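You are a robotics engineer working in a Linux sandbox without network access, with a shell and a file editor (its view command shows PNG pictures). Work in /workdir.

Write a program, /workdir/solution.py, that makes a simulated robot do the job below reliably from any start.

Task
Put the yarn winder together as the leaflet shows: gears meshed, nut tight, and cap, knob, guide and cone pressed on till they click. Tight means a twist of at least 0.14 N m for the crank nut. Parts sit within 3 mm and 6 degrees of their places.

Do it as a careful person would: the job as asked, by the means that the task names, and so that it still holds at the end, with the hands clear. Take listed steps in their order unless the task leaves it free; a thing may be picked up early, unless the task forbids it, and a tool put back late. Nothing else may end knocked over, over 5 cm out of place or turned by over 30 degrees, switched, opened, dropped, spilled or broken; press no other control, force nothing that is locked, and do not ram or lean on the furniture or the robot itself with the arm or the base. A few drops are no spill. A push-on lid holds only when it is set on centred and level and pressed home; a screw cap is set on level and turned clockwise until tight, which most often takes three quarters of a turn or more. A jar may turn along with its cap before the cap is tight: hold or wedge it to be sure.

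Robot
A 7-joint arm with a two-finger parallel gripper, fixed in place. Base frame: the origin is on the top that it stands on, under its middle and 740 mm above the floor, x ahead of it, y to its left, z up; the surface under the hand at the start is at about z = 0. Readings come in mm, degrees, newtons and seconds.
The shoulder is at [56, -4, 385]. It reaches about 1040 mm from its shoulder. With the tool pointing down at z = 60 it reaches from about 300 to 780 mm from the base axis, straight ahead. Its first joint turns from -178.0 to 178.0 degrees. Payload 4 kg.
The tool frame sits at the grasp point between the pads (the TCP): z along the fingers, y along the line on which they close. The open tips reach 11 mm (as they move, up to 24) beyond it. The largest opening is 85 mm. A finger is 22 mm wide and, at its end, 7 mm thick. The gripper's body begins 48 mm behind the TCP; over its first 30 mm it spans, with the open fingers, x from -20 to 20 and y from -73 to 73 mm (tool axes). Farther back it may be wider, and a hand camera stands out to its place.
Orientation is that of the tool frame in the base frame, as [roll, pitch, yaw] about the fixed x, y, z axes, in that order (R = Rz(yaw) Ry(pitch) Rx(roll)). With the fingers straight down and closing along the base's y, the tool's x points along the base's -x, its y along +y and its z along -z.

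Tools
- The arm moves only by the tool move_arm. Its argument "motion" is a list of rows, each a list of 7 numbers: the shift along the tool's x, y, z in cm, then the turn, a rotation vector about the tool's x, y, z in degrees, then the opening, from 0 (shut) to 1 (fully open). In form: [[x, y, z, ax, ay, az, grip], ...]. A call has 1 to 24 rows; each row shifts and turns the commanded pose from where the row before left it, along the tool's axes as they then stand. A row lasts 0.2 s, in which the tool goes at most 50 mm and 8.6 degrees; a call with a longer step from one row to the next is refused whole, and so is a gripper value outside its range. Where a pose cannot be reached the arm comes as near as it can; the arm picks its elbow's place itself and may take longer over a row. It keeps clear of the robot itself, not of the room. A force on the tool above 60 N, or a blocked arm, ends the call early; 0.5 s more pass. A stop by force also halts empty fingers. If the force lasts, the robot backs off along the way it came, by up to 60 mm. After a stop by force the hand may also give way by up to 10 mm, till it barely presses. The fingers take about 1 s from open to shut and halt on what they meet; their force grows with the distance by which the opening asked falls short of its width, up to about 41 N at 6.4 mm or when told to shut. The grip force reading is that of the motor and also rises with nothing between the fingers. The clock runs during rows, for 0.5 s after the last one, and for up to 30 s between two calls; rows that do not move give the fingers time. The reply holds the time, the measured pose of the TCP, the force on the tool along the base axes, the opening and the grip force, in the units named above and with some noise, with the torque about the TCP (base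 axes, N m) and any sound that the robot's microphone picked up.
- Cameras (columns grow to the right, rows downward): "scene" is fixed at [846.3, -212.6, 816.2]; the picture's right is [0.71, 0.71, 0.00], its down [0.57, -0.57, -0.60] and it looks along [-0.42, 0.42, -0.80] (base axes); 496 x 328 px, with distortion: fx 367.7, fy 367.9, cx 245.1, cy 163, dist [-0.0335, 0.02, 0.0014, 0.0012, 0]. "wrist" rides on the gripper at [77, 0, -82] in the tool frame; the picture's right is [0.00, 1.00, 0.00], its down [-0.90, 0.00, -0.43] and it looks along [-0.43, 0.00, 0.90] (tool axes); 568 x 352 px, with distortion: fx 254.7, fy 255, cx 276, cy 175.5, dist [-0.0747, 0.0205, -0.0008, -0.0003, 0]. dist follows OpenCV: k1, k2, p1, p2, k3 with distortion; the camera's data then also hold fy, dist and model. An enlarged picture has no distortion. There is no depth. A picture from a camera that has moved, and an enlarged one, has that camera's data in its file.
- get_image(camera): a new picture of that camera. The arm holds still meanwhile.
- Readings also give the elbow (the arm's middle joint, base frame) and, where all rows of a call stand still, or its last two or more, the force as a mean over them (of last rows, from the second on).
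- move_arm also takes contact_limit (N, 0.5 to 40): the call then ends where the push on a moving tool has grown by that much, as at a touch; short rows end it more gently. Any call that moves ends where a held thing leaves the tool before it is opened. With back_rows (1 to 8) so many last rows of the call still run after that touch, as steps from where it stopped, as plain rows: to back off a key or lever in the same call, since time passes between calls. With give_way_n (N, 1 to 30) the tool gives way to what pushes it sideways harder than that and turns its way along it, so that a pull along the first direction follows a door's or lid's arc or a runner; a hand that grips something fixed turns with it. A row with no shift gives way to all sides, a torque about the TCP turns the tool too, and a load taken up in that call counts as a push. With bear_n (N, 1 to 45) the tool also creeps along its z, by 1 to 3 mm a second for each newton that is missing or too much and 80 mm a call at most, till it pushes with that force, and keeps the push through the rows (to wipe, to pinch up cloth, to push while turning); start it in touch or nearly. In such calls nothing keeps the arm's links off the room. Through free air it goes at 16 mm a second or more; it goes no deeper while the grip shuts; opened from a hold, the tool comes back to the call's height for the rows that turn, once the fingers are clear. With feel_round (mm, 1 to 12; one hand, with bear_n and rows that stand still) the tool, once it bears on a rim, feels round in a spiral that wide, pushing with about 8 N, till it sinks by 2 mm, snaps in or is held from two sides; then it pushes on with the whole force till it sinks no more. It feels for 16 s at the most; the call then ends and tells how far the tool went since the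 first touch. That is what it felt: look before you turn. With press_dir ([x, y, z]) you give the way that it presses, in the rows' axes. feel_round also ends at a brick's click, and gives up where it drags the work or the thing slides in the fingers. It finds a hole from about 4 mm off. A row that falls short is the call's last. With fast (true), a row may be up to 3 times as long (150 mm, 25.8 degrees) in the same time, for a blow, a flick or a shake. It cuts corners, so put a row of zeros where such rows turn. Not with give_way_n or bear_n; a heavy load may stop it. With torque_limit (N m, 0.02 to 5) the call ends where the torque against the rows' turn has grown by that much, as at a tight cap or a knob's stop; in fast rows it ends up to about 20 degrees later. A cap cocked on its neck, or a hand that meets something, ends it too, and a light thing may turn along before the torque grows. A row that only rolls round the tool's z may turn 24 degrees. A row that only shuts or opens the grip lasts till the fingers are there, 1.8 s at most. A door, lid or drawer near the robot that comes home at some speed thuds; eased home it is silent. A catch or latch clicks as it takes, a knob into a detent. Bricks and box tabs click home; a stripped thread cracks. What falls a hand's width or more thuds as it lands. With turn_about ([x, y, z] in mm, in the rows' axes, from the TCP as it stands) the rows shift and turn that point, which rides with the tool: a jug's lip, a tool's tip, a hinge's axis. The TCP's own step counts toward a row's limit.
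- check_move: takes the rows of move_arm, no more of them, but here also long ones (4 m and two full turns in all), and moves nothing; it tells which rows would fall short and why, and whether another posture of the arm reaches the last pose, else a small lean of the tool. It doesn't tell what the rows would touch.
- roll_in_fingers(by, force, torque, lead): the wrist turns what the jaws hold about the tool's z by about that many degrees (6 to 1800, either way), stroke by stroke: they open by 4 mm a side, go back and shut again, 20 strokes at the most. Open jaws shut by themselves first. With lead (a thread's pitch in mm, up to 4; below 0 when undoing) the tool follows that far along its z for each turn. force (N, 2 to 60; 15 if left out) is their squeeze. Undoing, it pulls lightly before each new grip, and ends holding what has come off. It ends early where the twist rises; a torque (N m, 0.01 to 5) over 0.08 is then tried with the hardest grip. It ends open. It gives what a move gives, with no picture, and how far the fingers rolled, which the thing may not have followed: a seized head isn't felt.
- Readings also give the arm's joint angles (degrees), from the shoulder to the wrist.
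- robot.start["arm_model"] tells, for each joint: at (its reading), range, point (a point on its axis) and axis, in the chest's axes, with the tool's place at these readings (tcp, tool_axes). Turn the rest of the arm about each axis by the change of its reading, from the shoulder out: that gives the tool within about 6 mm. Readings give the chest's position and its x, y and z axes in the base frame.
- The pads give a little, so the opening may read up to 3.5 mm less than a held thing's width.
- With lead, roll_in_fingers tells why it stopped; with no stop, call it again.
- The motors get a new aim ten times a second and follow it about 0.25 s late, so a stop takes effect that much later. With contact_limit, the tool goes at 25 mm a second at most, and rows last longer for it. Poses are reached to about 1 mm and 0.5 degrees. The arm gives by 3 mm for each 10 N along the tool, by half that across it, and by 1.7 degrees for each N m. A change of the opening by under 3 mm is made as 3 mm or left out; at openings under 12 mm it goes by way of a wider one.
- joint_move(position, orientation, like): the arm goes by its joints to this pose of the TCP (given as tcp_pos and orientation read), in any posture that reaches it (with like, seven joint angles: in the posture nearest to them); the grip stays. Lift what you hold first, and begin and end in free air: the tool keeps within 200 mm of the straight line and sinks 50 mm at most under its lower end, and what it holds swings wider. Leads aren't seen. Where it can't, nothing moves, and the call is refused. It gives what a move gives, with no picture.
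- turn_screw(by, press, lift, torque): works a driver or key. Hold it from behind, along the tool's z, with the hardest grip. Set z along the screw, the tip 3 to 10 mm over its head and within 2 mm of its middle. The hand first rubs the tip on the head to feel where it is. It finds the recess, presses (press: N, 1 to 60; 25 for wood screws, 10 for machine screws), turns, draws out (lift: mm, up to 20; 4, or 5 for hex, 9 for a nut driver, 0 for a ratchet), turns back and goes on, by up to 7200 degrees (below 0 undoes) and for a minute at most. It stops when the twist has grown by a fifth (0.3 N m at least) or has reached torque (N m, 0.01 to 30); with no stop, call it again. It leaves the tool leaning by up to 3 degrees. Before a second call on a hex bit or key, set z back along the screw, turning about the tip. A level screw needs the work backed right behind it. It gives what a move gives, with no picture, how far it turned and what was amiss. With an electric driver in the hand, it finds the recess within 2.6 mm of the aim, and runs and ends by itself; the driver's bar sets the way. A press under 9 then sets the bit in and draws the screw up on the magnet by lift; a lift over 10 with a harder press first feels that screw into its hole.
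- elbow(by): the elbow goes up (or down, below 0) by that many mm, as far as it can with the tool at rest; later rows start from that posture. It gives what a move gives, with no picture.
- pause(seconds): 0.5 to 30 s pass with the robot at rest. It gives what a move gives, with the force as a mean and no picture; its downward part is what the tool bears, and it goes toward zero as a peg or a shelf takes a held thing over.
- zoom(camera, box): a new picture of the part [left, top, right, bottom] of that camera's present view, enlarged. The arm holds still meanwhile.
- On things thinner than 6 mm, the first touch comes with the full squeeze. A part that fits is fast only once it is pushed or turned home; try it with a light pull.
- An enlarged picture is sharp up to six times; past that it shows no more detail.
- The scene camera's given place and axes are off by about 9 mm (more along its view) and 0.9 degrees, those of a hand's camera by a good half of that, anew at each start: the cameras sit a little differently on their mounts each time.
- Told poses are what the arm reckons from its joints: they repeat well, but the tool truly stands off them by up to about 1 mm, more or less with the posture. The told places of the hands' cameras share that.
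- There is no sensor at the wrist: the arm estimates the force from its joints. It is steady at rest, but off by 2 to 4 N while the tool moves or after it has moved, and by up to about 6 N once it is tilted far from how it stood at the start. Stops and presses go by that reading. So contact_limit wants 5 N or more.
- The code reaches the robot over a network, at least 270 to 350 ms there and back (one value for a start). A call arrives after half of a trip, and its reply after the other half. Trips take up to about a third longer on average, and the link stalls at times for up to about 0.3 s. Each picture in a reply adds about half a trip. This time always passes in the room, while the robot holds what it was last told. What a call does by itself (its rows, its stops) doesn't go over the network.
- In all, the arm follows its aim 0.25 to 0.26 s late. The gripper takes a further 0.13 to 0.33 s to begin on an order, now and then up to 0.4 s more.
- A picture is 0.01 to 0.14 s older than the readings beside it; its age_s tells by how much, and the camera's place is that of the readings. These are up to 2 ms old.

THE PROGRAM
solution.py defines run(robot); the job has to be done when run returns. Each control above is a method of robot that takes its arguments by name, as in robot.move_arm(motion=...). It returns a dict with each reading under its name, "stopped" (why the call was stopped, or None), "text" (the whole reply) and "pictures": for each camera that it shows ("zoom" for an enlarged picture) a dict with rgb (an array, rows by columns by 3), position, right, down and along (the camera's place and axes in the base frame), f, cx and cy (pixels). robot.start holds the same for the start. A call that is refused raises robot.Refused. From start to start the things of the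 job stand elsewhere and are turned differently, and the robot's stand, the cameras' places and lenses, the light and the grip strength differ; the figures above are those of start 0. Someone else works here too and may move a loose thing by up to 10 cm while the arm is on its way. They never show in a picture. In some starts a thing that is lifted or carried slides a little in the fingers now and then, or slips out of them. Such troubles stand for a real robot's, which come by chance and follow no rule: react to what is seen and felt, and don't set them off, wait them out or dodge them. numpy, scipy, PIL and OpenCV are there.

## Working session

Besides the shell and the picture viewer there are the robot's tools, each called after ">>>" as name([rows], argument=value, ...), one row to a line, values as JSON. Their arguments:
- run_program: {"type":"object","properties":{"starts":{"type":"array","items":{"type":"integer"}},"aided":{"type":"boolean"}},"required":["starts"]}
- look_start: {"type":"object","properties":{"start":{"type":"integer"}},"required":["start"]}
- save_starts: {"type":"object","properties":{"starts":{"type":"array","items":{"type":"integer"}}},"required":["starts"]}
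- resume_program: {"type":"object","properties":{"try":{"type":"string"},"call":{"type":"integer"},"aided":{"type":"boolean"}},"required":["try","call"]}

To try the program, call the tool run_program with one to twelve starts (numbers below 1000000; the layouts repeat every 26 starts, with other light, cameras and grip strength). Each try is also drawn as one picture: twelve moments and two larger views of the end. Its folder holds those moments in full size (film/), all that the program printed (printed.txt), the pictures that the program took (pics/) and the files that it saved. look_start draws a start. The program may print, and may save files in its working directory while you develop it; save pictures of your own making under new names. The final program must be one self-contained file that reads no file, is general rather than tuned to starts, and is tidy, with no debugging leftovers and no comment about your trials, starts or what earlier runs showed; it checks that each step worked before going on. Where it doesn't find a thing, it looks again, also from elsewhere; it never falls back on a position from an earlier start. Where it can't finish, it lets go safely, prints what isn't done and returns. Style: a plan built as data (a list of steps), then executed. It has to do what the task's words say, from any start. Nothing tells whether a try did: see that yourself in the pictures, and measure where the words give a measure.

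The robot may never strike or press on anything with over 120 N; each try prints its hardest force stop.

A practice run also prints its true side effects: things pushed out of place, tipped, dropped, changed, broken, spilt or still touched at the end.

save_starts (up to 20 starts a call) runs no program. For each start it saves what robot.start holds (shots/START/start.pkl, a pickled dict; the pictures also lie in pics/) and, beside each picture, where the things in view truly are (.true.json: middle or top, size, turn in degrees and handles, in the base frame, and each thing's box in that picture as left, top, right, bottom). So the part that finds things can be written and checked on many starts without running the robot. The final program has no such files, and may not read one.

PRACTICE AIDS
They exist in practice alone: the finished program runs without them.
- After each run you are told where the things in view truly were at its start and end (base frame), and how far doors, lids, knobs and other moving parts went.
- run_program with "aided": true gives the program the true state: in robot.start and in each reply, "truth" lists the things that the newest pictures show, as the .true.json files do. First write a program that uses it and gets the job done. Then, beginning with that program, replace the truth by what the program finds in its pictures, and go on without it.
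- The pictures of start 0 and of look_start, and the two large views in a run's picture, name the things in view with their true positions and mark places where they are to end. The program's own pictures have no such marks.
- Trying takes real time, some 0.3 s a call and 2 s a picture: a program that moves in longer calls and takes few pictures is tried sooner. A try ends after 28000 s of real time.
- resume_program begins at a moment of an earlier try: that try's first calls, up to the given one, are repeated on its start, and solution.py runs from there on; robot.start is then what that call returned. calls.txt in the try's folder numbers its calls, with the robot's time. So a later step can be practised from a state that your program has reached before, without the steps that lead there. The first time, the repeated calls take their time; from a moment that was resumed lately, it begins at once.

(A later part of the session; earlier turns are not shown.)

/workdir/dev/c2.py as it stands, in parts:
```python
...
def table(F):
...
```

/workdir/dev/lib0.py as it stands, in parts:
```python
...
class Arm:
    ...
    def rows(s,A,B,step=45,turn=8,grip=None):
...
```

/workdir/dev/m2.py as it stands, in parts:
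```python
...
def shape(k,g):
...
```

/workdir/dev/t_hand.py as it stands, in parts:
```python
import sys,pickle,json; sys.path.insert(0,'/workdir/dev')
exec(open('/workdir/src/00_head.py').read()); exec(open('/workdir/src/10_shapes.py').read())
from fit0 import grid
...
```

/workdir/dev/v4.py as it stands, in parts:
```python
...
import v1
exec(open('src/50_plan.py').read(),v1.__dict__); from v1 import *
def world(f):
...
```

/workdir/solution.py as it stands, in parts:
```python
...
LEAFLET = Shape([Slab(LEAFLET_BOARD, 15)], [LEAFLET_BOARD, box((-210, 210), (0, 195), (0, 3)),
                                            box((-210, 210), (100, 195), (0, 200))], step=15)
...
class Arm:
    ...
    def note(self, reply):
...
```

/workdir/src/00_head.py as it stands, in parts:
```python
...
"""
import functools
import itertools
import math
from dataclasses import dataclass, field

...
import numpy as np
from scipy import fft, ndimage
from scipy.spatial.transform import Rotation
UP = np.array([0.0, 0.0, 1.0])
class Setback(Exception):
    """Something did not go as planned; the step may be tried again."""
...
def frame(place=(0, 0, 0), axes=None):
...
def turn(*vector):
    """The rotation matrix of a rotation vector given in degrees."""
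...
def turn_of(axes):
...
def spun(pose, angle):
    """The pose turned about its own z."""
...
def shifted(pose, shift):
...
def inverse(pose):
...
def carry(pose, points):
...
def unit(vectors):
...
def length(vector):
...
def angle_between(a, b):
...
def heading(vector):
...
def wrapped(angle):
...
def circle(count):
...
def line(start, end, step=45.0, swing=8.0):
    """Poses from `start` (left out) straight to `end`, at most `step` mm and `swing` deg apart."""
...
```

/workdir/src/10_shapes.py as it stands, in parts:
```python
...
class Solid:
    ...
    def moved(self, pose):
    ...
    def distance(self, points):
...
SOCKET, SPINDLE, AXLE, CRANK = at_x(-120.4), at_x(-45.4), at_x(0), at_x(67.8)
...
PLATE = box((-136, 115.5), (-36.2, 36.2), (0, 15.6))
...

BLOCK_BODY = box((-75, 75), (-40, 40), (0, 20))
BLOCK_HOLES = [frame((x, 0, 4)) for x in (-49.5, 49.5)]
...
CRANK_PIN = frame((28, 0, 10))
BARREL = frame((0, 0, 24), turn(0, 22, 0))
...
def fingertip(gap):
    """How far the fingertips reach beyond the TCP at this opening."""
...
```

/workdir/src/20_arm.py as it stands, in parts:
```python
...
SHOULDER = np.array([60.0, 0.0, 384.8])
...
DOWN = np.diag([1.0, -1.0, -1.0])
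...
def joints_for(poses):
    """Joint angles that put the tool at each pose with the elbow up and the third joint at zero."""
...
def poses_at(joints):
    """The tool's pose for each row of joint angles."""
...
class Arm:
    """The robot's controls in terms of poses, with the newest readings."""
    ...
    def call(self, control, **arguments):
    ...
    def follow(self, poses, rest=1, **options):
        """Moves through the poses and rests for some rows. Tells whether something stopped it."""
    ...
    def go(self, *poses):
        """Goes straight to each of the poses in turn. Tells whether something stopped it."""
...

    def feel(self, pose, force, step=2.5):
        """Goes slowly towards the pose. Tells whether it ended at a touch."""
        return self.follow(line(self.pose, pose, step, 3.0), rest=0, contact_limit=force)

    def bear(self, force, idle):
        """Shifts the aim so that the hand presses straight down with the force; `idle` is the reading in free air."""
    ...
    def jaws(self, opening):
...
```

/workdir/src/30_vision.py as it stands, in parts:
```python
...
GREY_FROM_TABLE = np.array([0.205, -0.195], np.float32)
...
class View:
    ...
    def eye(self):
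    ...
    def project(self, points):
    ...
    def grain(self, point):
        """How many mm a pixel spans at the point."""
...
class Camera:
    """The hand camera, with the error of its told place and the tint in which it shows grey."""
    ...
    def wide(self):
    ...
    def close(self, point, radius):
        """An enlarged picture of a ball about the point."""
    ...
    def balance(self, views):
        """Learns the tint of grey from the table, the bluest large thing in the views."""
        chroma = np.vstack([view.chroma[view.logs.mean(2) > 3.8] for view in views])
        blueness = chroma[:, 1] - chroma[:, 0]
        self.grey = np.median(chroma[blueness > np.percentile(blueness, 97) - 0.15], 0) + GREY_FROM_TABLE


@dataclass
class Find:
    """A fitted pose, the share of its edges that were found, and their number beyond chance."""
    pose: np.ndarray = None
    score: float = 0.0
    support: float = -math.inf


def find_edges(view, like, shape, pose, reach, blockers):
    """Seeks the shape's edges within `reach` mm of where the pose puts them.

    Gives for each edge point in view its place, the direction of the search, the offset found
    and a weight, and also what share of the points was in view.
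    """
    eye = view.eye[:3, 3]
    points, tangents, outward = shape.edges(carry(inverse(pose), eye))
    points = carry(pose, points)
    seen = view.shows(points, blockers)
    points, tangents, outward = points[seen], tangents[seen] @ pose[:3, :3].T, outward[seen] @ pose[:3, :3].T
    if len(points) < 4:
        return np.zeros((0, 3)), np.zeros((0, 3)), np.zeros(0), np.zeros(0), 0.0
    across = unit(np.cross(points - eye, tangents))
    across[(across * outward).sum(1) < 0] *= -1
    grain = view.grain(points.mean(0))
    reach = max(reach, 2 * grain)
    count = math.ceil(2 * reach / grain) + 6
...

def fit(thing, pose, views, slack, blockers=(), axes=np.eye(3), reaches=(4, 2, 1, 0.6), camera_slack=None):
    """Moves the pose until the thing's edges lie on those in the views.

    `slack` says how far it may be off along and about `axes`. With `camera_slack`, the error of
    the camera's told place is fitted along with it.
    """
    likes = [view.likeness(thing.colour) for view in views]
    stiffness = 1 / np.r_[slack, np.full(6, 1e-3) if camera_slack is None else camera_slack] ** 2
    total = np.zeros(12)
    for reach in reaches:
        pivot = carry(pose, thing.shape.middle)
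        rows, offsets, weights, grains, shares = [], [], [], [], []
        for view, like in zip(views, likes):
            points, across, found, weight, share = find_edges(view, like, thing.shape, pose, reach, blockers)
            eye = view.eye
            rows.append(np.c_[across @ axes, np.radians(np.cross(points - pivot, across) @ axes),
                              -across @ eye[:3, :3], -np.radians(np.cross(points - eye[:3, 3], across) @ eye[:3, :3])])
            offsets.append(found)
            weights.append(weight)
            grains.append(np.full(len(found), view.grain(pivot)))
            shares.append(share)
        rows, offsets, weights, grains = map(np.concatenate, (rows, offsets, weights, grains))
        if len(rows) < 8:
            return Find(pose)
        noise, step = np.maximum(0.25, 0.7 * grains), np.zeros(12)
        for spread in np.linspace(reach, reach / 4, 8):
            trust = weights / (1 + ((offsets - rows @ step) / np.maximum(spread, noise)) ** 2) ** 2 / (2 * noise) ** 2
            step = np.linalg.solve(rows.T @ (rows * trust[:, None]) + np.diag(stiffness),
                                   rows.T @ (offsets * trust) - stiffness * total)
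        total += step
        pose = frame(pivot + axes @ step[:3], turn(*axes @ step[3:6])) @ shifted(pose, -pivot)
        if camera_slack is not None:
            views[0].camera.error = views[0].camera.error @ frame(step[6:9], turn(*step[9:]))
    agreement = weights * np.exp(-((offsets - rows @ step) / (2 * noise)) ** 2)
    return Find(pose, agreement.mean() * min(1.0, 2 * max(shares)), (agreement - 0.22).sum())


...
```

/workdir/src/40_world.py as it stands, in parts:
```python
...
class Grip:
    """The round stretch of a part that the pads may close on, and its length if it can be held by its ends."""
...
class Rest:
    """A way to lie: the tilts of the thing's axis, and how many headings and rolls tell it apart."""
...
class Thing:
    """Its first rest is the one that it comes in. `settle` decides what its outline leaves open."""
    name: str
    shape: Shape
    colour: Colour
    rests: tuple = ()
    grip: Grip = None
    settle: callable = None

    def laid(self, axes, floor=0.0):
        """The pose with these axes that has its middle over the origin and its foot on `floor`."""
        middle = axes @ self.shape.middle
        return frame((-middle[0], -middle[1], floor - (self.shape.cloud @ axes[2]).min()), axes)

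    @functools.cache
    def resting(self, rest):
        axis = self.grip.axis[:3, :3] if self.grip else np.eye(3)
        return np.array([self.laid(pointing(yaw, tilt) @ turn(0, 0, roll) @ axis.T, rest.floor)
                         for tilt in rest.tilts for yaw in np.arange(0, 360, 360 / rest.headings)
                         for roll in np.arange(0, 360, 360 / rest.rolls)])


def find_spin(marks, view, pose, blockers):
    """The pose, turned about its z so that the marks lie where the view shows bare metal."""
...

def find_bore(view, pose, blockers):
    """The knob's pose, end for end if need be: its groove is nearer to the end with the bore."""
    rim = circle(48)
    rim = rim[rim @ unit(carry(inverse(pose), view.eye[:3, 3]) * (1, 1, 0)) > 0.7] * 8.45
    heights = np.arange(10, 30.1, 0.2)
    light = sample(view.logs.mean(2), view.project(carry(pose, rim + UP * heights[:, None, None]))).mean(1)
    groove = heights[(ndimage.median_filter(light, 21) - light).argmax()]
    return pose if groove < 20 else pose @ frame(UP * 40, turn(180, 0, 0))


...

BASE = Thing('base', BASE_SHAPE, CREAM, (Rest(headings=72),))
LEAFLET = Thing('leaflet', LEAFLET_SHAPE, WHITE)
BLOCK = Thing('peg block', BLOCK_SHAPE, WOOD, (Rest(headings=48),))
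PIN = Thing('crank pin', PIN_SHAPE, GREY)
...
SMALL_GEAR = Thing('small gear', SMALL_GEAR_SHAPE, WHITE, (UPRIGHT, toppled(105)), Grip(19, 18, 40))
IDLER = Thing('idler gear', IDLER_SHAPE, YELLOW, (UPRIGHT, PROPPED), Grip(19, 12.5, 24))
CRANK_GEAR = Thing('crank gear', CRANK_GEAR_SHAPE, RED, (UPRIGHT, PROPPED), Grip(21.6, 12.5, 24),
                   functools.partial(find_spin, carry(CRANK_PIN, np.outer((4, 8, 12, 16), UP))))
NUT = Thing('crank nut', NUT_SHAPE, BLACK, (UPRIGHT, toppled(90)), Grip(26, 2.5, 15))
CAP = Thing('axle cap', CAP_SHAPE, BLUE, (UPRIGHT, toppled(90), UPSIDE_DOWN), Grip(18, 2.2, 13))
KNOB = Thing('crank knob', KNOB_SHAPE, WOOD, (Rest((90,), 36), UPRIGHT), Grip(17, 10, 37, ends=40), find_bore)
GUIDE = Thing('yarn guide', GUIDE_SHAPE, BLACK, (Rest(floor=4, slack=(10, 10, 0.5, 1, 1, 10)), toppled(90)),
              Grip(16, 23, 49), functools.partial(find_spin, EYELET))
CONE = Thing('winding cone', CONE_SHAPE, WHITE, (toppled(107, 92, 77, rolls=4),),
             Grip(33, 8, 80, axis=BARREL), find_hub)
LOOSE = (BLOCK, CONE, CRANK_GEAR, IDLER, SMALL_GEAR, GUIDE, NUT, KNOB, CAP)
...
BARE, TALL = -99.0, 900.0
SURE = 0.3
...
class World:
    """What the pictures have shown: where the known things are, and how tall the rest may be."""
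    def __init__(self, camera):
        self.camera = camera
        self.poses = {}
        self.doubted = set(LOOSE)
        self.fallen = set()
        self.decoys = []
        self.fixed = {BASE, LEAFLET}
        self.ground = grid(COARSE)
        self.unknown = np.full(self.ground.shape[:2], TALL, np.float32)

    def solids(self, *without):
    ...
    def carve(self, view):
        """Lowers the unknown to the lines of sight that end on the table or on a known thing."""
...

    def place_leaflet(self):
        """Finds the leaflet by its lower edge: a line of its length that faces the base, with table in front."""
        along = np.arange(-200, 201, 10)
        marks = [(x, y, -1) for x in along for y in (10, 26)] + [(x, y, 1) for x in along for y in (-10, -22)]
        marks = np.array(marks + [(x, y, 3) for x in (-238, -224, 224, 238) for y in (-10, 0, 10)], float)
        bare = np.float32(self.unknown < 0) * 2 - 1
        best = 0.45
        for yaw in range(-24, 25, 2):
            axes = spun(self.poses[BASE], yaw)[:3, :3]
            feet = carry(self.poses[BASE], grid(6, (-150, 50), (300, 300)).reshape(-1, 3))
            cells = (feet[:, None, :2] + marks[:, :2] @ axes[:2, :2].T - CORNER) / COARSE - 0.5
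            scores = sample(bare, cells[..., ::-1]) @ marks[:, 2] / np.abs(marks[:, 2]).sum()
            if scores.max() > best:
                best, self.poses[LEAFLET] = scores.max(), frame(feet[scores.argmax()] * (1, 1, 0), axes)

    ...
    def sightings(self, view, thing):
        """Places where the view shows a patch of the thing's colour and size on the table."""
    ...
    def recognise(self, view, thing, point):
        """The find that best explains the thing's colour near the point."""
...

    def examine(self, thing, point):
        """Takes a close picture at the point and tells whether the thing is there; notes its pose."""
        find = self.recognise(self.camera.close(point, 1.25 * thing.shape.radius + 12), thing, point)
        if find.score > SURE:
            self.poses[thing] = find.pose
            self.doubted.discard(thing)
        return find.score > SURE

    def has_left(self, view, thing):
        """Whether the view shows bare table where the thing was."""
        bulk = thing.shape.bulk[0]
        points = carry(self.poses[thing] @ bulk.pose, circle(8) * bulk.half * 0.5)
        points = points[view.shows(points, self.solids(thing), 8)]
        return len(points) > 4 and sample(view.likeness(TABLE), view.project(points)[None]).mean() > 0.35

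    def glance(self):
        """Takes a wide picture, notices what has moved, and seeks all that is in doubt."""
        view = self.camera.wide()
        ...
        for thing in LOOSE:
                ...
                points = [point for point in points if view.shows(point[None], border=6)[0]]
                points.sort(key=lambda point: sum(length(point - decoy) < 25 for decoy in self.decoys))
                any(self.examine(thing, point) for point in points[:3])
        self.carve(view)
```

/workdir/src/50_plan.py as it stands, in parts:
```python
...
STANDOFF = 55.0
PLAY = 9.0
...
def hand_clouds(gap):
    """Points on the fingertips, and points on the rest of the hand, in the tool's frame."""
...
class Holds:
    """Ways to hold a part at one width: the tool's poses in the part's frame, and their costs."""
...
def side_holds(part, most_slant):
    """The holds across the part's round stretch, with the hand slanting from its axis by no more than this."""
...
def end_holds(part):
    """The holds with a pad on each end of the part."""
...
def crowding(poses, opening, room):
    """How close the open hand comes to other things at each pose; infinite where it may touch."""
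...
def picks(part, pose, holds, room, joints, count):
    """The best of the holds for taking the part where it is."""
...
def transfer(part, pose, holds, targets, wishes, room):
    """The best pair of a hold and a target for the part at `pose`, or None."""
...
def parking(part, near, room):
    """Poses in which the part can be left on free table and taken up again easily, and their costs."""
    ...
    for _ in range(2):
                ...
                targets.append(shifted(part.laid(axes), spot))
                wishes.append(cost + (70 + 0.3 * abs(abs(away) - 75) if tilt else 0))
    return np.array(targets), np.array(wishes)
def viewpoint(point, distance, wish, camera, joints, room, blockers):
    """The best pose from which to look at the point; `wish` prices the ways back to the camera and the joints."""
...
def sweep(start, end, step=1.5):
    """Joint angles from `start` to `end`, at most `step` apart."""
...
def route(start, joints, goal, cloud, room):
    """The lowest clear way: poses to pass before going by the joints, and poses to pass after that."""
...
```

```bash
cd /workdir && cat > src/60_hand.py <<'EOF'


# ----------------------------------------------------------------------------------------- hand

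HOVER = 16.0
NEAR = 230.0


class Hand:
    """Moves about the room, looks at things, and takes and leaves parts."""

    def __init__(self, robot):
        self.arm = Arm(robot)
        self.camera = Camera(self.arm)
        self.world = World(self.camera)
        self.load = None
        self.rays = {}

    @property
    def load_pose(self):
        return self.arm.pose @ inverse(self.load.hold)

    def swing(self, joints):
        """Goes by the joints, in pieces that keep the tool near a straight line."""
        start = self.arm.joints
        count = math.ceil(np.abs(joints - start)[:6].max() / 50)
        for share in np.arange(1, count + 1) / count:
            between = start + (joints - start) * share
            try:
                stopped = self.arm.swing(between)
            except Setback:
                stopped = self.arm.go(*poses_at(sweep(self.arm.joints, between, 6)))
            self.check_way(stopped)

    def check_way(self, stopped):
        if self.load and self.arm.gap < self.load.width / 2:
            part, self.load = self.load.part, None
            self.world.lose(part, self.arm.pose)
            raise Setback(f'the {part.name} slipped out of the fingers')
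        if stopped:
            raise Setback('the hand met something on its way')

    def travel(self, goal, opening=0.0):
        """Goes to the pose by a way that is clear for the hand and its load."""
        arm, room, cloud = self.arm, self.world.room(), np.vstack(hand_clouds(45))
        if self.load:
            cloud = np.vstack([cloud, carry(inverse(self.load.hold), self.load.part.shape.cloud)])
        before, after = route(arm.pose, arm.joints, goal, cloud, room)
        if before:
            self.check_way(arm.go(*before))
        self.swing(joints_for(after[0])[0])
        arm.opening = opening
        self.check_way(arm.go(*after[1:]))

    def look_at(self, point, distance, wish, *subjects):
        self.travel(viewpoint(point, distance, wish, self.camera, self.arm.joints, self.world.room(),
                              self.world.solids(*subjects, *self.world.doubted)))

    def look_anew(self, thing, point, distance):
        """Looks at the point from a slant and a side that suit the thing and have not just been used for it."""
        used = self.rays.setdefault(thing, [])
        face = self.world.poses[thing][:3, :3] @ thing.face if thing in self.world.poses else np.zeros(3)

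        def wish(backs, joints):
            slant = np.degrees(np.arccos(np.clip(backs[:, 2], -1, 1)))
            return 0.6 * np.abs(slant - 30) - 40 * backs @ face + sum(35 * (backs @ ray > 0.85) for ray in used[-3:])

        self.look_at(point, distance, wish, thing)
        used.append(unit((self.arm.pose @ self.camera.place)[:3, 3] - point))

    def seek(self, thing):
        """Looks from one place after another until the thing is found."""
        for point in self.world.leads(thing):
            if thing not in self.world.doubted:
                break
            with contextlib.suppress(Setback):
                self.look_anew(thing, point, 340)
                self.world.glance()
        if thing in self.world.doubted:
            raise Setback(f'the {thing.name} is nowhere to be seen')

    def inspect(self, thing):
        """Measures where the thing lies, from close by."""
        for _ in range(3):
            self.seek(thing)
            middle = self.world.middle(thing)
            self.look_anew(thing, middle, NEAR)
            self.world.doubted.add(thing)
            self.world.examine(thing, middle)
            self.world.glance()
            if thing not in self.world.doubted and length(self.world.middle(thing) - middle) < 40:
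                return
        raise Setback(f'the {thing.name} cannot be made out')

    def approach(self, part, width, hold):
        """Brings the open fingers about the part, following it if it lies a little otherwise."""
        arm, world = self.arm, self.world
        self.travel(world.poses[part] @ hold @ frame(-UP * STANDOFF), width + PLAY)
        find = world.measure(part, world.poses[part], (2, 2, 0.5, 1.5, 1.5, 3))
        if find.score < SURE / 2 or length(carry(find.pose, part.shape.middle) - world.middle(part)) > 3.5:
            raise Setback(f'the {part.name} is not where it was seen')
        world.poses[part] = find.pose
        grasp = find.pose @ hold
        if arm.go(grasp @ frame(-UP * 40)) or arm.feel(grasp, 9, 5):
            self.withdraw()
            raise Setback(f'the fingers met something beside the {part.name}')
        arm.settle(grasp)

    def take(self, plan):
        arm, part = self.arm, plan.part
        self.approach(part, plan.width, plan.hold)
        arm.jaws(0)
        if not plan.width - 5 < arm.gap < plan.width + 4:
            arm.jaws(plan.width + PLAY)
            self.withdraw()
            raise Setback(f'the fingers did not close on the {part.name}')
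        pose = self.world.poses.pop(part)
        self.load = replace(plan, hold=inverse(pose) @ arm.pose)
        self.check_way(arm.follow(line(arm.pose, shifted(arm.pose, UP * 24), 8), rest=0))

    def hover(self, target, height):
        """Brings the load to this height over the target, and sees how it lies in the fingers by now."""
        arm, above = self.arm, shifted(target, UP * height)
        self.travel(above @ self.load.hold)
        for _ in range(3):
            find = self.world.measure(self.load.part, self.load_pose, (3, 0.5, 3, 0.5, 6, 0.5), arm.pose[:3, :3])
            if find.score < SURE / 2:
                raise Setback(f'the {self.load.part.name} lies askew in the fingers')
            slide = length(find.pose[:3, 3] - self.load_pose[:3, 3])
            self.load.hold = inverse(find.pose) @ arm.pose
            if slide < 3:
                return
            self.check_way(arm.go(above @ self.load.hold))

    def let_go(self, idle):
        """Eases off, opens the fingers and draws them back."""
        self.arm.bear(1, idle)
        load, self.world.poses[self.load.part], self.load = self.load, self.load_pose, None
        self.arm.jaws(load.width + PLAY)
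        self.withdraw()

    def withdraw(self):
        arm = self.arm
        arm.follow(line(arm.pose, arm.pose @ frame(-UP * STANDOFF), 11))

    def put_down(self, target):
        self.hover(target, HOVER)
        idle = self.arm.force
        self.arm.feel(shifted(target, -UP * 8) @ self.load.hold, 6)
        self.check_way(False)
        part = self.load.part
        self.let_go(idle)
        self.world.fallen.add(part)

    def park_load(self):
        """Leaves the load on free table."""
        load, room = self.load, self.world.room()
        plan = transfer(load.part, self.load_pose, Holds(load.width, load.hold[None], np.zeros(1)),
                        *parking(load.part, self.arm.pose[:3, 3], room), room)
        if plan is None:
            raise Setback(f'there is no room for the {load.part.name}')
        self.put_down(plan.target)

    def set_aside(self, part):
        """Moves the part to where it is out of the way and easy to take. Tells whether it can be done."""
        pose, room = self.world.poses[part], self.world.room(part)
        places = parking(part, self.world.middle(part), room)
        kinds = [side_holds(part, 72), side_holds(part, 180)] + ([end_holds(part)] if part.grip.ends else [])
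        plans = [transfer(part, pose, picks(part, pose, holds, room, self.arm.joints, 60), *places, room) for holds in kinds]
        plan = min(filter(None, plans), key=lambda plan: plan.cost, default=None)
        if plan:
            self.take(plan)
            self.put_down(plan.target)
        return plan is not None
EOF
cat > src/70_job.py <<'EOF'


# ------------------------------------------------------------------------------------------ job

SPINS = np.arange(0, 360, 15)
NUT_TWIST = 0.2
ATTEMPTS = 6


@dataclass(frozen=True, eq=False)
class Seat:
    """Where a part ends on its host, and how far above that it meets its post.

    `most_slant` bounds the hand's slant from the part's axis; `wishes` prices the part's SPINS.
    """
    part: Thing
    host: Thing
    place: np.ndarray
    entry: float
    most_slant: float
    wishes: np.ndarray = field(default_factory=lambda: np.zeros(len(SPINS)))


class Job:
    """The steps of the job. Each checks its result and raises a Setback if that is amiss."""

    def __init__(self, robot):
        self.hand = Hand(robot)
        self.arm, self.camera, self.world = self.hand.arm, self.hand.camera, self.hand.world
        self.surveys = 0
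        self.relayed = set()
        self.threaded = set()
        self.clicked = set()

    def survey(self):
        """Looks over the whole table from high up and finds the base."""
        arm, world = self.arm, self.world
        foot = SHOULDER * (1, 1, 0)
        out = (arm.pose[:3, 3] - foot) * (1, 1, 0)
        high = shifted(arm.pose, UP * max(0, 400 - arm.pose[2, 3]))
        arm.opening = 0.0
        arm.go(high, shifted(high, -unit(out) * max(0, length(out) - 430)))
        spin, side = math.copysign(160, arm.joints[6]), math.copysign(1, out[1])
        views = []
        for bearing in side * (np.array([50, 0, -50]) + (0, 20, -20)[self.surveys % 3]):
            lookout = frame(foot + turn(0, 0, bearing) @ (370, 0, 500), turn(0, 0, bearing + spin) @ DOWN)
            self.hand.swing(joints_for(lookout)[0])
            views.append(self.camera.wide())
        self.surveys += 1
        world.views += views
        self.camera.balance(views)
        find = max((world.recognise(view, BASE, point) for view in views for point in world.sightings(view, BASE)[:2]),
                   key=lambda find: find.score, default=Find())
        if find.score < 0.22:
            raise Setback('the base is nowhere to be seen')
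        world.map_out(find.pose)

    def calibrate(self):
        """Measures the base from three sides, and with that how the camera truly sits on the hand."""
        world, measured = self.world, []
        for spin in np.array([110, 0, -110]) * math.copysign(1, self.arm.joints[6]):
            self.hand.look_at(world.middle(BASE), 270, lambda backs, joints: np.abs(joints[:, 6] - spin) + 60 * np.abs(backs[:, 2] - 0.85), BASE)
            world.views.append(self.camera.wide())
            find = world.recognise(world.views[-1], BASE, world.middle(BASE))
            if find.score > SURE / 2:
                views = [self.camera.close(carry(find.pose, (x, 0, 25)), 75) for x in (-80, 45)]
                find = fit(BASE, find.pose, views, (10, 10, 10, 1, 1, 3), reaches=(3, 2, 1, 0.6, 0.6))
                measured += [(views[0], find.pose)] * (find.score > SURE)
        if len(measured) < 3:
            raise Setback('the base could not be measured from all sides')
        world.map_out(self.camera.calibrate(measured, LANDMARKS))

    def find_parts(self):
        self.world.glance()
        for thing in LOOSE:
            if thing is not BLOCK:
                self.hand.seek(thing)

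    def clear_base(self):
        """Sets aside every part that lies on the base or against it."""
        world = self.world
        for part in LOOSE:
            if part.grip and part in world.poses and part not in world.fixed:
                feet = carry(inverse(world.poses[BASE]) @ world.poses[part], part.shape.cloud) * (1, 1, 0)
                if PLATE.distance(feet).min() < 8:
                    self.hand.inspect(part)
                    if not self.hand.set_aside(part):
                        raise Setback(f'the {part.name} cannot be taken off the base')

    def home(self, seat):
        return self.world.poses[seat.host] @ seat.place

    def choose_transfer(self, seat):
        """Plans how to bring the part to its seat; first moves it, or what hems it in, if that helps."""
        hand, world, part = self.hand, self.world, seat.part
        targets = np.array([spun(self.home(seat), spin) for spin in SPINS])
        for attempt in range(4):
            hand.inspect(part)
            pose, room = world.poses[part], world.room(part)
            holds = picks(part, pose, side_holds(part, seat.most_slant), room, self.arm.joints, 300)
            plan = transfer(part, pose, holds, targets, seat.wishes, room)
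            if plan and (plan.cost < 80 or part in self.relayed):
                return plan
            if hand.set_aside(part):
                self.relayed.add(part)
            elif plan:
                return plan
            elif attempt:
                neighbour = world.nearest_part(part)
                if neighbour:
                    hand.inspect(neighbour)
                    hand.set_aside(neighbour)
        raise Setback(f'there is no way to take the {part.name}')

    def height(self, seat):
        """How far the load is above its seat."""
        return self.hand.load_pose[2, 3] - self.home(seat)[2, 3]

    def thread(self, seat, target):
        """Lowers the load on to its post, feeling for the hole if need be. Gives the force read in free air."""
        hand, arm = self.hand, self.arm
        hand.hover(target, seat.entry + HOVER)
        arm.go(shifted(target, UP * (seat.entry + 4)) @ hand.load.hold)
        arm.settle(shifted(target, UP * (seat.entry + 4)) @ hand.load.hold)
        idle = arm.force
        arm.feel(shifted(target, -UP * 1.5) @ hand.load.hold, 8)
        hand.check_way(False)
        if self.height(seat) > seat.entry - 4:
            arm.follow([], rest=3, bear_n=10, feel_round=4, press_dir=(-arm.pose[2, :3]).tolist())
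            hand.check_way(False)
        if self.height(seat) > seat.entry - 4:
            raise Setback(f'the {seat.part.name} does not go on to its post')
        self.threaded.add(seat.part)
        return idle

    def rest(self, seat, idle):
        """A nut only has to rest on its thread."""

    def mesh(self, seat, idle):
        """Turns a gear to and fro under a light push until its teeth drop between those of its neighbour."""
        arm = self.arm
        for angle in (8, -16, 20, -24, 28, -32):
            if self.height(seat) < 1.5:
                return
            arm.follow(line(arm.pose, spun(arm.pose, angle), swing=2), rest=3, bear_n=6)
            self.hand.check_way(False)
            arm.feel(shifted(arm.pose, -UP * (self.height(seat) + 1.5)), 8)

    def press(self, seat, idle):
        """Presses harder and harder until the part clicks."""
        for force in (14, 20, 26, 32, 38):
            if self.arm.clicks:
                break
            self.arm.bear(force, idle)
        if self.arm.clicks:
            self.clicked.add(seat.part)

    def height_seen(self, seat):
        """How far above its seat the camera shows the part on its post; None if it is not there."""
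        world, home = self.world, self.home(seat)
        pose = spun(home, heading(home[:3, :3].T @ world.poses[seat.part][:3, 0]))
        view = self.camera.close(carry(pose, seat.part.shape.middle), 1.25 * seat.part.shape.radius + 12)
        find = max((fit(seat.part, shifted(pose, UP * rise), [view], (0.5, 0.5, 4, 0.5, 0.5, 4), world.solids(seat.part))
                    for rise in np.arange(0, seat.entry, 6)), key=lambda find: find.support)
        return find.pose[2, 3] - home[2, 3] if find.score > SURE / 2 else None

    def mount(self, seat, fasten):
        hand, world, part = self.hand, self.world, seat.part
        self.clear_base()
        if seat.host is not BASE:
            hand.look_anew(seat.host, world.middle(seat.host), NEAR)
            world.resettle(seat.host)
        plan = self.choose_transfer(seat)
        hand.take(plan)
        self.arm.clicks = 0
        idle = self.thread(seat, plan.target)
        fasten(self, seat, idle)
        felt = self.height(seat)
        hand.let_go(idle)
        seen = self.height_seen(seat)
        if seen is None or min(seen, felt) > 2:
            raise Setback(f'the {part.name} is not home')
        world.fixed.add(part)

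    def tighten(self):
        """Screws the nut down until its twist is reached."""
        hand, arm, world = self.hand, self.arm, self.world
        width = NUT.grip.width
        poses = np.array([frame(UP * (6 + fingertip(width)), turn(0, 0, spin) @ DOWN) for spin in SPINS])
        room = world.room(NUT)
        costs = sum(crowding(world.poses[NUT] @ poses @ spun(frame(), back), width + PLAY, room) for back in (-120, -80, -40))
        costs = costs + 0.2 * np.abs(joints_for(world.poses[NUT] @ poses)[:, 6] - 60)
        holds = picks(NUT, world.poses[NUT], Holds(width, poses, costs), room, arm.joints, 1)
        if not len(holds.poses):
            raise Setback('the nut cannot be reached from above')
        hand.approach(NUT, width, holds.poses[0])
        upright = arm.pose
        for _ in range(6):
            arm.call('roll_in_fingers', by=720, force=30, torque=NUT_TWIST, lead=1.0)
            arm.opening = arm.gap
            if 'twist' in arm.text:
                break
            arm.settle(shifted(upright, UP * (arm.pose[2, 3] - upright[2, 3])))
        is_tight = 'twist' in arm.text
        hand.withdraw()
        seen = self.height_seen(NUT_HOME)
        if not is_tight or seen is None or seen > 2:
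            raise Setback('the nut is not tight')
        world.poses[NUT] = self.home(NUT_HOME)

    def stand_clear(self):
        arm = self.arm
        if self.hand.load:
            self.hand.park_load()
        arm.go(shifted(arm.pose, UP * max(0, 260 - arm.pose[2, 3])))

    def attempt(self, step):
        """Does the step, again and again if it meets setbacks. Tells whether it is done."""
        for _ in range(ATTEMPTS):
            try:
                if self.hand.load:
                    self.hand.park_load()
                step.action(self, *step.arguments)
                return True
            except Setback as setback:
                print(f'{step.title}: {setback}')
        return False


@dataclass(frozen=True)
class Step:
    title: str
    action: callable
    arguments: tuple = ()


def mounting(title, fasten, *seat):
    return Step(title, Job.mount, (Seat(*seat), fasten))


def raised(pose, height):
    return pose @ frame(UP * height)


NUT_HOME = Seat(NUT, BASE, raised(CRANK, 42.3), 13.7, 0)

PLAN = [
    Step('survey the table', Job.survey),
    Step('calibrate the camera', Job.calibrate),
    Step('find the parts', Job.find_parts),
    mounting('put on the small gear', Job.mesh, SMALL_GEAR, BASE, raised(SPINDLE, 18), 32, 0),
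    mounting('mesh the idler gear', Job.mesh, IDLER, BASE, raised(AXLE, 18), 34.5, 0),
    mounting('mesh the crank gear', Job.mesh, CRANK_GEAR, BASE, raised(CRANK, 18), 38, 0, 0.2 * np.abs(wrapped(SPINS + 45))),
    mounting('put on the nut', Job.rest, NUT, BASE, raised(CRANK, 48.7), 7.3, 45),
    Step('tighten the nut', Job.tighten),
    mounting('press on the cap', Job.press, CAP, BASE, raised(AXLE, 43.2), 9.3, 45),
    mounting('press on the knob', Job.press, KNOB, CRANK_GEAR, CRANK_PIN, 16, 72),
    mounting('press in the guide', Job.press, GUIDE, BASE, raised(SOCKET, 16.7), 19.3, 80, np.where(SPINS % 180, 40, SPINS / 30)),
    mounting('press on the cone', Job.press, CONE, BASE, raised(SPINDLE, 58), 14, 90),
]


def run(robot):
    job = Job(robot)
    for done, step in enumerate(PLAN):
        if not job.attempt(step):
            print('Not done:', ', '.join(step.title for step in PLAN[done:]))
            break
    job.attempt(Step('stand clear', Job.stand_clear))
EOF
cat > /tmp/e.py <<'EOF'
import sys; sys.path.insert(0,'dev'); from ed import *
sub('H','import functools\n','import contextlib\nimport functools\n')
sub('H','dataclass, field','dataclass, field, replace')
sub('H','from scipy import fft, ndimage','from scipy import fft, ndimage, optimize')
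sub('A','''    def feel(self''','''    def settle(self, pose):
        """Takes out the error that is left after a move through free air."""
        for _ in range(2):
            if length(pose[:3, 3] - self.pose[:3, 3]) > 0.4:
                self.go(pose)

    def feel(self''')
sub('V','''        self.grey = np.median(chroma[blueness > np.percentile(blueness, 97) - 0.15], 0) + GREY_FROM_TABLE
''','''        self.grey = np.median(chroma[blueness > np.percentile(blueness, 97) - 0.15], 0) + GREY_FROM_TABLE

    def calibrate(self, measured, marks):
        """Fits the error so that all views agree on a thing that stands on the table, and gives its pose.

        `measured` lists each view with the pose that it shows; `marks` are points of the thing.
        """
        seen = [(view, view.project(carry(pose, marks)), view.grain(pose[:3, 3])) for view, pose in measured]
        guess = frame(measured[0][1][:3, 3] * (1, 1, 0), turn(0, 0, heading(measured[0][1][:3, 0])))
        slack = np.array([5, 5, 6, 0.6, 0.6, 0.6, 30, 30, 0.5, 0.1, 0.1, 5])

        def misfit(errors):
            self.error = frame(errors[:3], turn(*errors[3:6]))
            points = carry(guess @ frame(errors[6:9], turn(*errors[9:])), marks)
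            return np.r_[errors / slack, np.ravel([(view.project(points) - pixels) * grain / 0.4 for view, pixels, grain in seen])]

        errors = optimize.least_squares(misfit, np.zeros(12)).x
        if np.sqrt(np.mean(misfit(errors) ** 2)) > 2.5:
            self.error = frame()
            raise Setback('the views of the base disagree')
        return guess @ frame(errors[6:9], turn(*errors[9:]))
''')
sub('V',"reaches=(4, 2, 1, 0.6), camera_slack=None):","reaches=(4, 2, 1, 0.6)):")
sub('V','''    `slack` says how far it may be off along and about `axes`. With `camera_slack`, the error of
    the camera's told place is fitted along with it.
''','''    `slack` says how far it may be off along and about `axes`.
''')
sub('V','''    stiffness = 1 / np.r_[slack, np.full(6, 1e-3) if camera_slack is None else camera_slack] ** 2
    total = np.zeros(12)''','''    stiffness, total = 1 / np.square(slack), np.zeros(6)''')
sub('V','''            eye = view.eye
            rows.append(np.c_[across @ axes, np.radians(np.cross(points - pivot, across) @ axes),
                              -across @ eye[:3, :3], -np.radians(np.cross(points - eye[:3, 3], across) @ eye[:3, :3])])
''','''            rows.append(np.c_[across @ axes, np.radians(np.cross(points - pivot, across) @ axes)])
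''')
sub('V','0.7 * grains), np.zeros(12)','0.7 * grains), np.zeros(6)')
sub('V','''step[3:6])) @ shifted(pose, -pivot)
        if camera_slack is not None:
            views[0].camera.error = views[0].camera.error @ frame(step[6:9], turn(*step[9:]))
''','''step[3:])) @ shifted(pose, -pivot)
''')
sub('S','''BLOCK_BODY = box''','''LANDMARKS = np.vstack([PLATE.corners[4:], [(-120.4, 0, 36), (-45.4, 0, 50), (0, 0, 52.5), (67.8, 0, 56)]])

BLOCK_BODY = box''')
sub('W','''    settle: callable = None
''','''    settle: callable = None
    face: tuple = (0, 0, 0)
''')
sub('W','''`settle` decides what its outline leaves open."""''','''`settle` decides what its outline leaves open.

    `face` points to the side from which it is best seen.
    """''')
sub('W','''def find_bore(''','''def find_pin(view, pose, blockers):
    """The crank gear's pose, turned so that its pin is where the view shows it."""
    pose = find_spin(carry(CRANK_PIN, np.outer((4, 8, 12, 16), UP)), view, pose, blockers)
    found = fit(PIN, pose @ CRANK_PIN, [view], (2, 2, 0.5, 0.2, 0.2, 1), blockers, reaches=(2, 1, 0.6))
    return spun(pose, heading(carry(inverse(pose), found.pose[:3, 3])))


def find_bore(''')
sub('W','''Grip(21.6, 12.5, 24),
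                   functools.partial(find_spin, carry(CRANK_PIN, np.outer((4, 8, 12, 16), UP))))''','Grip(21.6, 12.5, 24), find_pin)')
sub('W','axis=BARREL), find_hub)','axis=BARREL), find_hub, face=(0, 0, -1))')
sub('W','(Rest(headings=72),))','(Rest(headings=72, slack=(10, 10, 8, 0.5, 0.5, 10)),))')
sub('W','''        self.decoys = []
''','''        self.decoys = []
        self.views = []
        self.last_known = {}
''')
sub('W','''    def place_leaflet(self):''','''    def map_out(self, base):
        """Starts afresh from this pose of the base and the views taken so far."""
        self.poses = {BASE: base}
        self.unknown[:] = TALL
        for view in self.views:
            self.carve(view)
        self.place_leaflet()

    def place_leaflet(self):''')
between('W','    def examine(self','    def has_left','''    def portrait(self, thing, point):
        return self.camera.close(point, 1.25 * thing.shape.radius + 12)

    def examine(self, thing, point):
        """Takes a close picture at the point and tells whether the thing is there; notes its pose."""
        find = self.recognise(self.portrait(thing, point), thing, point)
        if find.score > SURE:
            self.poses[thing], self.last_known[thing] = find.pose, carry(find.pose, thing.shape.middle)
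            self.doubted.discard(thing)
        else:
            self.decoys.append((thing, point))
        return find.score > SURE

    def measure(self, thing, pose, slack, axes=np.eye(3)):
        """Takes a close picture of the thing, which is near this pose, and fits it."""
        view = self.portrait(thing, carry(pose, thing.shape.middle))
        return fit(thing, pose, [view], slack, self.solids(thing, *self.doubted), axes)

    def resettle(self, thing):
        """Sees how a thing that sits on its post is turned by now."""
        self.poses[thing] = thing.settle(self.portrait(thing, self.middle(thing)), self.poses[thing], self.solids(thing))

    def lose(self, thing, pose):
        """Notes that the thing has fallen somewhere near the pose."""
        self.doubted.add(thing)
        self.fallen.add(thing)
        self.last_known[thing] = pose[:3, 3] * (1, 1, 0)

    def promising(self, thing, points):
        """The points, with those last at which the thing was sought in vain."""
        return sorted(points, key=lambda point: sum(sought is thing and length(point - decoy) < 25
                                                    for sought, decoy in self.decoys))

    def leads(self, thing):
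        """Places about which to look for the thing, the likeliest first."""
        if thing in self.last_known:
            yield from [self.last_known[thing]] * 2
        else:
            seen = [self.sightings(view, thing)[:2] for view in self.views]
            yield from self.promising(thing, [point for points in itertools.zip_longest(*seen)
                                              for point in points if point is not None])[:3]
        yield from self.middle(BASE) + np.vstack([np.zeros(3), circle(8) * 300])

    def nearest_part(self, part):
        """The loose part that lies closest to this one, if any is within a finger's reach."""
        cloud = carry(self.poses[part], part.shape.cloud)
        gaps = {other: min(solid.moved(self.poses[other]).distance(cloud).min() for solid in other.shape.solids)
                for other in self.poses if other.grip and other not in (part, *self.fixed)}
        return min((other for other in gaps if gaps[other] < 60), key=gaps.get, default=None)

''')
sub('W','''                points.sort(key=lambda point: sum(length(point - decoy) < 25 for decoy in self.decoys))
                any(self.examine(thing, point) for point in points[:3])''','''                any(self.examine(thing, point) for point in self.promising(thing, points)[:2])''')
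sub('P',"wishes.append(cost + (70 + 0.3 * abs(abs(away) - 75) if tilt else 0))","wishes.append(cost + 0.8 * angle_between(axes[:, 2], UP) + (0.3 * abs(abs(away) - 75) if tilt else 0))")
EOF
python3 /tmp/e.py
cat > dev/ed.py <<'EOF'
M={'H':'src/00_head.py','S':'src/10_shapes.py','A':'src/20_arm.py','V':'src/30_vision.py','W':'src/40_world.py','P':'src/50_plan.py','N':'src/60_hand.py','J':'src/70_job.py','D':'dev/wrap.py'}
def sub(fn,old,new,cnt=1):
    fn=M.get(fn,fn)
    s=open(fn).read(); assert old in s,(fn,old); assert cnt!=1 or s.count(old)==1,('ambiguous',fn,old); open(fn,'w').write(s.replace(old,new) if cnt!=1 else s.replace(old,new,1))
def between(fn,a,b,new):
    fn=M.get(fn,fn)
    s=open(fn).read(); assert s.count(a)==1,(a,s.count(a)); i=s.index(a); j=s.index(b,i+1) if b else len(s); open(fn,'w').write(s[:i]+new+s[j:])
EOF
cat > dev/wrap.py <<'EOF'


# ---- dev wrapper: logging only
import pickle, time, traceback
np.set_printoptions(suppress=True, linewidth=200, precision=1)
_S = dict(t=0.0, n=0, truth={}, calls=[], fits=[], cpu=time.process_time())
_KNOWN = ('time_s', 'tcp_pos', 'orientation', 'force:', 'torque', 'finger_gap', 'grip_force', 'joint angles', 'elbow', 'joints allow', 'chest', 'mean')
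def _log(*a):
    print(f"[{_S['t']:6.1f} #{_S['n']}]", *a)
def _wrap(cls, name, before=None, after=None):
    old = getattr(cls, name)
    def new(self, *a, **k):
        if before: before(self, *a, **k)
        r = old(self, *a, **k)
        if after: after(self, r, *a, **k)
        return r
    setattr(cls, name, new)
def _call(self, r, control, **k):
    _S['n'] += 1
    _S['t'] = r.get('time_s', _S['t'])
    for t in r.get('truth', None) or []: _S['truth'][t['name']] = t
    _S['calls'].append((control, k, {a: b for a, b in r.items()}))
    if control != 'zoom':
        extra = [l[:110] for l in r['text'].split('\n') if not l.startswith(_KNOWN)]
        opts = {a: b for a, b in k.items() if a not in ('motion', 'position', 'orientation', 'like', 'press_dir')}
        _log('   ', control[:5], len(k.get('motion', [])), opts or '', self.pose[:3, 3], f'tilt {angle_between(self.pose[:3, 2], -UP):.0f}', 'F', self.force, 'g', self.gap,
             self.joints.round().astype(int) if control[0] == 'j' else '', extra or '')
_wrap(Arm, 'call', after=_call)
_old_call = Arm.call
def _call2(self, control, **k):
    try: return _old_call(self, control, **k)
    except Setback as e:
        _S['calls'].append((control, k, str(e))); _log('REFUSED', e); raise
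Arm.call = _call2
def _desc(thing, find):
    if find.pose is None: return 'none'
    m = carry(find.pose, thing.shape.middle); t = _S['truth'].get(thing.name)
    return f"s={find.score:.2f} sup={find.support:.0f} at {m} tilt {angle_between(find.pose[:3, 2], UP):.1f} " + (f"err {m - t['centre']} ttilt {t['tilt']}" if t else '')
def _rec(self, r, view, thing, point):
    _log('recognise', thing.name, np.array(point), _desc(thing, r)); _S['fits'].append((view.n, thing.name, r.pose, r.score, view.camera.error))
_wrap(World, 'recognise', after=_rec)
def _mea(self, r, thing, pose, slack, axes=np.eye(3)):
    d = (carry(r.pose, thing.shape.middle) - carry(pose, thing.shape.middle)) @ axes
    _log('measure', thing.name, _desc(thing, r), 'moved', d.round(2).tolist(), turn_of(r.pose[:3, :3] @ pose[:3, :3].T) @ axes)
    _S['fits'].append((_S['n'], thing.name, r.pose, r.score, self.camera.error))
_wrap(World, 'measure', after=_mea)
_wrap(Camera, 'take', after=lambda s, v, c: setattr(v, 'n', _S['n']))
_wrap(Camera, 'calibrate', after=lambda s, r, m, k: _log('calib', s.error[:3, 3], turn_of(s.error[:3, :3]).round(2).tolist(), 'base', r[:3, 3], round(heading(r[:3, 0]), 2),
      [round(float(np.sqrt(np.mean((v.project(carry(p, k)) - v.project(carry(r, k))) ** 2))), 2) for v, p in m]))
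_wrap(Hand, 'take', before=lambda s, p: _log('TAKE', p.part.name, f'cost {p.cost:.0f} width {p.width} tilts {angle_between((s.world.poses[p.part] @ p.hold)[:3, 2], -UP):.0f} {angle_between((p.target @ p.hold)[:3, 2], -UP):.0f} to', p.target[:3, 3], 'hold', p.hold[:3, 3]))
_wrap(Hand, 'inspect', before=lambda s, t: _log('inspect', t.name))
_wrap(Hand, 'look_anew', before=lambda s, t, p, d: _log('look for', t.name, p, d))
_wrap(Hand, 'let_go', before=lambda s, i: _log('let go at', s.load_pose[:3, 3], 'in base', carry(inverse(s.world.poses[BASE]), s.load_pose[:3, 3])))
_wrap(Job, 'height_seen', after=lambda s, r, seat: _log('SEEN', seat.part.name, r))
_wrap(Job, 'thread', after=lambda s, r, seat, t: _log('threaded', round(s.height(seat), 1), 'off', (s.hand.load_pose - t)[:2, 3]))
_wrap(Job, 'attempt', before=lambda s, st: _log('=====', st.title, f"cpu {time.process_time() - _S['cpu']:.0f}"))
_run = run
def run(robot):
    _S['start'] = dict(robot.start)
    try: _run(robot)
    except Exception: traceback.print_exc(); print(traceback.format_exc())
    _log('END', f"cpu {time.process_time() - _S['cpu']:.0f}")
    pickle.dump(_S, open('log.pkl', 'wb'))
EOF
cat > dev/build.sh <<'EOF'
#!/bin/sh
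# build.sh [final]
cd /workdir; cat src/*.py > solution.py
[ "$1" = final ] || cat dev/wrap.py >> solution.py
python3 -m py_compile solution.py && python3 -c "import solution" && wc -l solution.py
EOF
chmod +x dev/build.sh; dev/build.sh; python3 -m pyflakes solution.py 2>&1 | head
```

```text
1774 solution.py
python3.13: No module named pyflakes
```

>>> run_program(starts=[1], aided=true)

```text
start 1: the program ran to its end; ended at 34 s after 15 calls; force stops 0; side effects: none; picture: runs/015_start1/film.png
truly, at the start (base frame, mm): small gear middle [408.0, 135.0, 27.0], turned -89.0 degrees; idler gear middle [320.0, 216.0, 12.0], turned -25.0 degrees; crank gear middle [504.0, 344.0, 13.0], turned 101.0 degrees; crank nut middle [911.0, 195.0, 8.0], turned -126.0 degrees; crank knob middle [776.0, -31.0, 9.0], turned 85.0 degrees; yarn guide middle [801.0, 264.0, 69.0], turned -6.0 degrees; winding cone middle [604.0, 126.0, 38.0], turned -49.0 degrees; peg block middle [752.0, 269.0, 17.0], turned -6.0 degrees; leaflet middle [480.0, 507.0, 133.0], turned 0.0 degrees
truly, at the end (base frame, mm): small gear middle [408.0, 135.0, 27.0], turned -89.0 degrees; idler gear middle [320.0, 216.0, 12.0], turned -25.0 degrees; crank gear middle [504.0, 344.0, 13.0], turned 101.0 degrees; crank nut middle [911.0, 195.0, 8.0], turned -126.0 degrees; crank knob middle [776.0, -31.0, 9.0], turned 85.0 degrees; yarn guide middle [801.0, 264.0, 69.0], turned -6.0 degrees; winding cone middle [604.0, 126.0, 38.0], turned -49.0 degrees; leaflet middle [480.0, 507.0, 133.0], turned 0.0 degrees; peg block middle [752.0, 269.0, 17.0], turned -6.0 degrees
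  1.5] g 0.0 [  3   8   4  81  -1  92 161] 
[  13.2 #7]     joint 0  [ 394.3 -157.3  500.1] tilt 0 F [ 1.2 -0.9  0.4] g 0.0 [-22   7   4  81  -1  91 161] 
[  15.5 #8]     joint 0  [ 297.4 -283.9  499.7] tilt 0 F [-0.4 -0.9  2. ] g 0.0 [-49   7   2  81   0  91 161] 
[  15.5 #9] recognise base [ 682.4 -214.7    7.8] s=0.02 sup=-59 at [ 754.7 -232.4   28.1] tilt 0.0 
[  15.5 #9] recognise base [581.2 240.8   7.8] s=0.49 sup=151 at [511.1 246.2  37.9] tilt 0.1 
[  15.5 #9] recognise base [454.9 258.1   7.8] s=0.47 sup=130 at [517.9 255.8  23.3] tilt 0.0 
[  15.5 #9] recognise base [572.9 477.4   7.8] s=0.26 sup=22 at [619.2 535.1  28.4] tilt 0.0 
[  15.5 #9] recognise base [ 688.1 -215.     7.8] s=0.00 sup=-113 at [ 807.8 -293.9   28. ] tilt 0.0 
[  15.5 #9] ===== calibrate the camera cpu 7
[  25.6 #10]     joint 0  [476.8 -75.1 493.6] tilt 8 F [-0.2 -0.2  0.8] g 0.0 [ -8  10  -1  79   5  84 141] 
[  28.5 #11]     joint 0  [470.7 244.2 491.7] tilt 15 F [ 0.4 -0.9  0.3] g 0.0 [ 35  14  -2  77   9  78 122] 
[  31.7 #12]     move_ 12  [472.5 242.8 212.7] tilt 15 F [1.1 1.3 0.4] g 0.0  
[  31.7 #13] recognise base [511.1 246.2  37.9] s=0.53 sup=166 at [509.8 248.8  38.9] tilt 0.4 
Traceback (most recent call last):
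  File "solution.py", line 1771, in run
    try: _run(robot)
         ~~~~^^^^^^^
  File "solution.py", line 1708, in run
    if not job.attempt(step):
           ~~~~~~~~~~~^^^^^^
  File "solution.py", line 1725, in new
    r = old(self, *a, **k)
  File "solution.py", line 1665, in attempt
    step.action(self, *step.arguments)
    ~~~~~~~~~~~^^^^^^^^^^^^^^^^^^^^^^^
  File "solution.py", line 1510, in calibrate
    measured += [(views[0], find.pose)] * (find.score > SURE)
                ~~~~~~~~~~~~~~~~~~~~~~~~^~~~~~~~~~~~~~~~~~~~~
TypeError: can't multiply sequence by non-int of type 'numpy.bool'
Traceback (most recent call last):
  File "solution.py", line 1771, in run
    try: _run(robot)
         ~~~~^^^^^^^
  File "solution.py", line 1708, in run
    if not job.attempt(step):
           ~~~~~~~~~~~^^^^^^
  File "solution.py", line 1725, in new
    r = old(self, *a, **k)
  File "solution.py", line 1665, in attempt
    step.action(self, *step.arguments)
    ~~~~~~~~~~~^^^^^^^^^^^^^^^^^^^^^^^
  File "solution.py", line 1510, in calibrate
    measured += [(views[0], find.pose)] * (find.score > SURE)
                ~~~~~~~~~~~~~~~~~~~~~~~~^~~~~~~~~~~~~~~~~~~~~
TypeError: can't multiply sequence by non-int of type 'numpy.bool'

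[  31.7 #15] END cpu 8
```

```bash
cd /workdir && cat > /tmp/e.py <<'EOF'
import sys; sys.path.insert(0,'dev'); from ed import *
sub('J','''                measured += [(views[0], find.pose)] * (find.score > SURE)
''','''                if find.score > SURE:
                    measured.append((views[0], find.pose))
''')
sub('D','''_run = run
''','''_BY = {t.name: t for t in (*LOOSE, BASE, LEAFLET)}
_S['ckpt'] = []
def _ckpt(job, step):
    w = job.world; nm = lambda c: [t.name for t in c]
    _S['ckpt'].append(dict(title=step.title, call=_S['n'], poses={t.name: p.copy() for t, p in w.poses.items()}, unknown=w.unknown.astype(np.float16), doubted=nm(w.doubted), fallen=nm(w.fallen), fixed=nm(w.fixed),
        last={t.name: p for t, p in w.last_known.items()}, error=job.camera.error, grey=job.camera.grey, opening=job.arm.opening,
        cam={k: getattr(job.camera, k) for k in ('place', 'lens', 'distortion', 'size')}, readings={k: v for k, v in _S.get('last', {}).items() if k != 'pictures'}))
_wrap(Job, 'attempt', before=_ckpt)
def _keep(self, r): _S['last'] = r
_wrap(Arm, 'note', before=_keep)
def _restore(robot, C):
    global PLAN
    def cam_init(self, arm):
        self.arm = arm; self.error = C['error']; self.grey = C['grey']; self.__dict__.update(C['cam'])
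    Camera.__init__ = cam_init
    old_arm = Arm.__init__
    def arm_init(self, robot):
        self.robot = robot; self.clicks = 0; self.note(C['readings']); self.opening = C['opening']
    Arm.__init__ = arm_init
    def job_init(job, r, robot):
        w = job.world; w.poses = {_BY[n]: p for n, p in C['poses'].items()}; w.unknown = C['unknown'].astype(np.float32)
        for k in ('doubted', 'fallen', 'fixed'): setattr(w, k, {_BY[n] for n in C[k]})
        w.last_known = {_BY[n]: p for n, p in C['last'].items()}
    _wrap(Job, '__init__', after=job_init)
    PLAN = PLAN[[s.title for s in PLAN].index(C['title']):]
    _S['n'] = C['call']
_RESUME = None
_STOP = None
_run = run
''')
sub('D','''    try: _run(robot)
    except Exception: traceback.print_exc(); print(traceback.format_exc())''','''    global PLAN
    if _RESUME:
        import base64, zlib
        _restore(robot, pickle.loads(zlib.decompress(base64.b64decode(_RESUME))))
    if _STOP: PLAN = PLAN[:[_STOP in s.title for s in PLAN].index(True) + 1]
    try: _run(robot)
    except Exception: print(traceback.format_exc())''')
EOF
python3 /tmp/e.py
cat > dev/resume.py <<'EOF'
# resume.py TRY 'title part' ['stop title part'] : builds solution.py that resumes there; prints the call number
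import sys,pickle,zlib,base64,os
os.system('dev/build.sh')
s=open('solution.py').read()
if sys.argv[1]!='-':
    D=pickle.load(open(f'runs/{sys.argv[1]}/log.pkl','rb')); C=[c for c in D['ckpt'] if sys.argv[2] in c['title']][0]
    s=s.replace('_RESUME = None','_RESUME = '+repr(base64.b64encode(zlib.compress(pickle.dumps(C))).decode())); print(C['title'],'call',C['call'])
if len(sys.argv)>3: s=s.replace('_STOP = None',f'_STOP = {sys.argv[3]!r}')
open('solution.py','w').write(s)
EOF
dev/build.sh; cat runs/015_start1/calls.txt
```

```text
1808 solution.py
1 2.1 s move_arm
2 4.6 s joint_move
3 7.1 s joint_move
4 7.4 s zoom
5 10.8 s joint_move
6 11.1 s zoom
7 13.2 s joint_move
8 15.5 s joint_move
9 15.8 s zoom
10 25.6 s joint_move
11 28.5 s joint_move
12 31.7 s move_arm
13 32.0 s zoom
14 33.3 s zoom
15 33.8 s zoom
```

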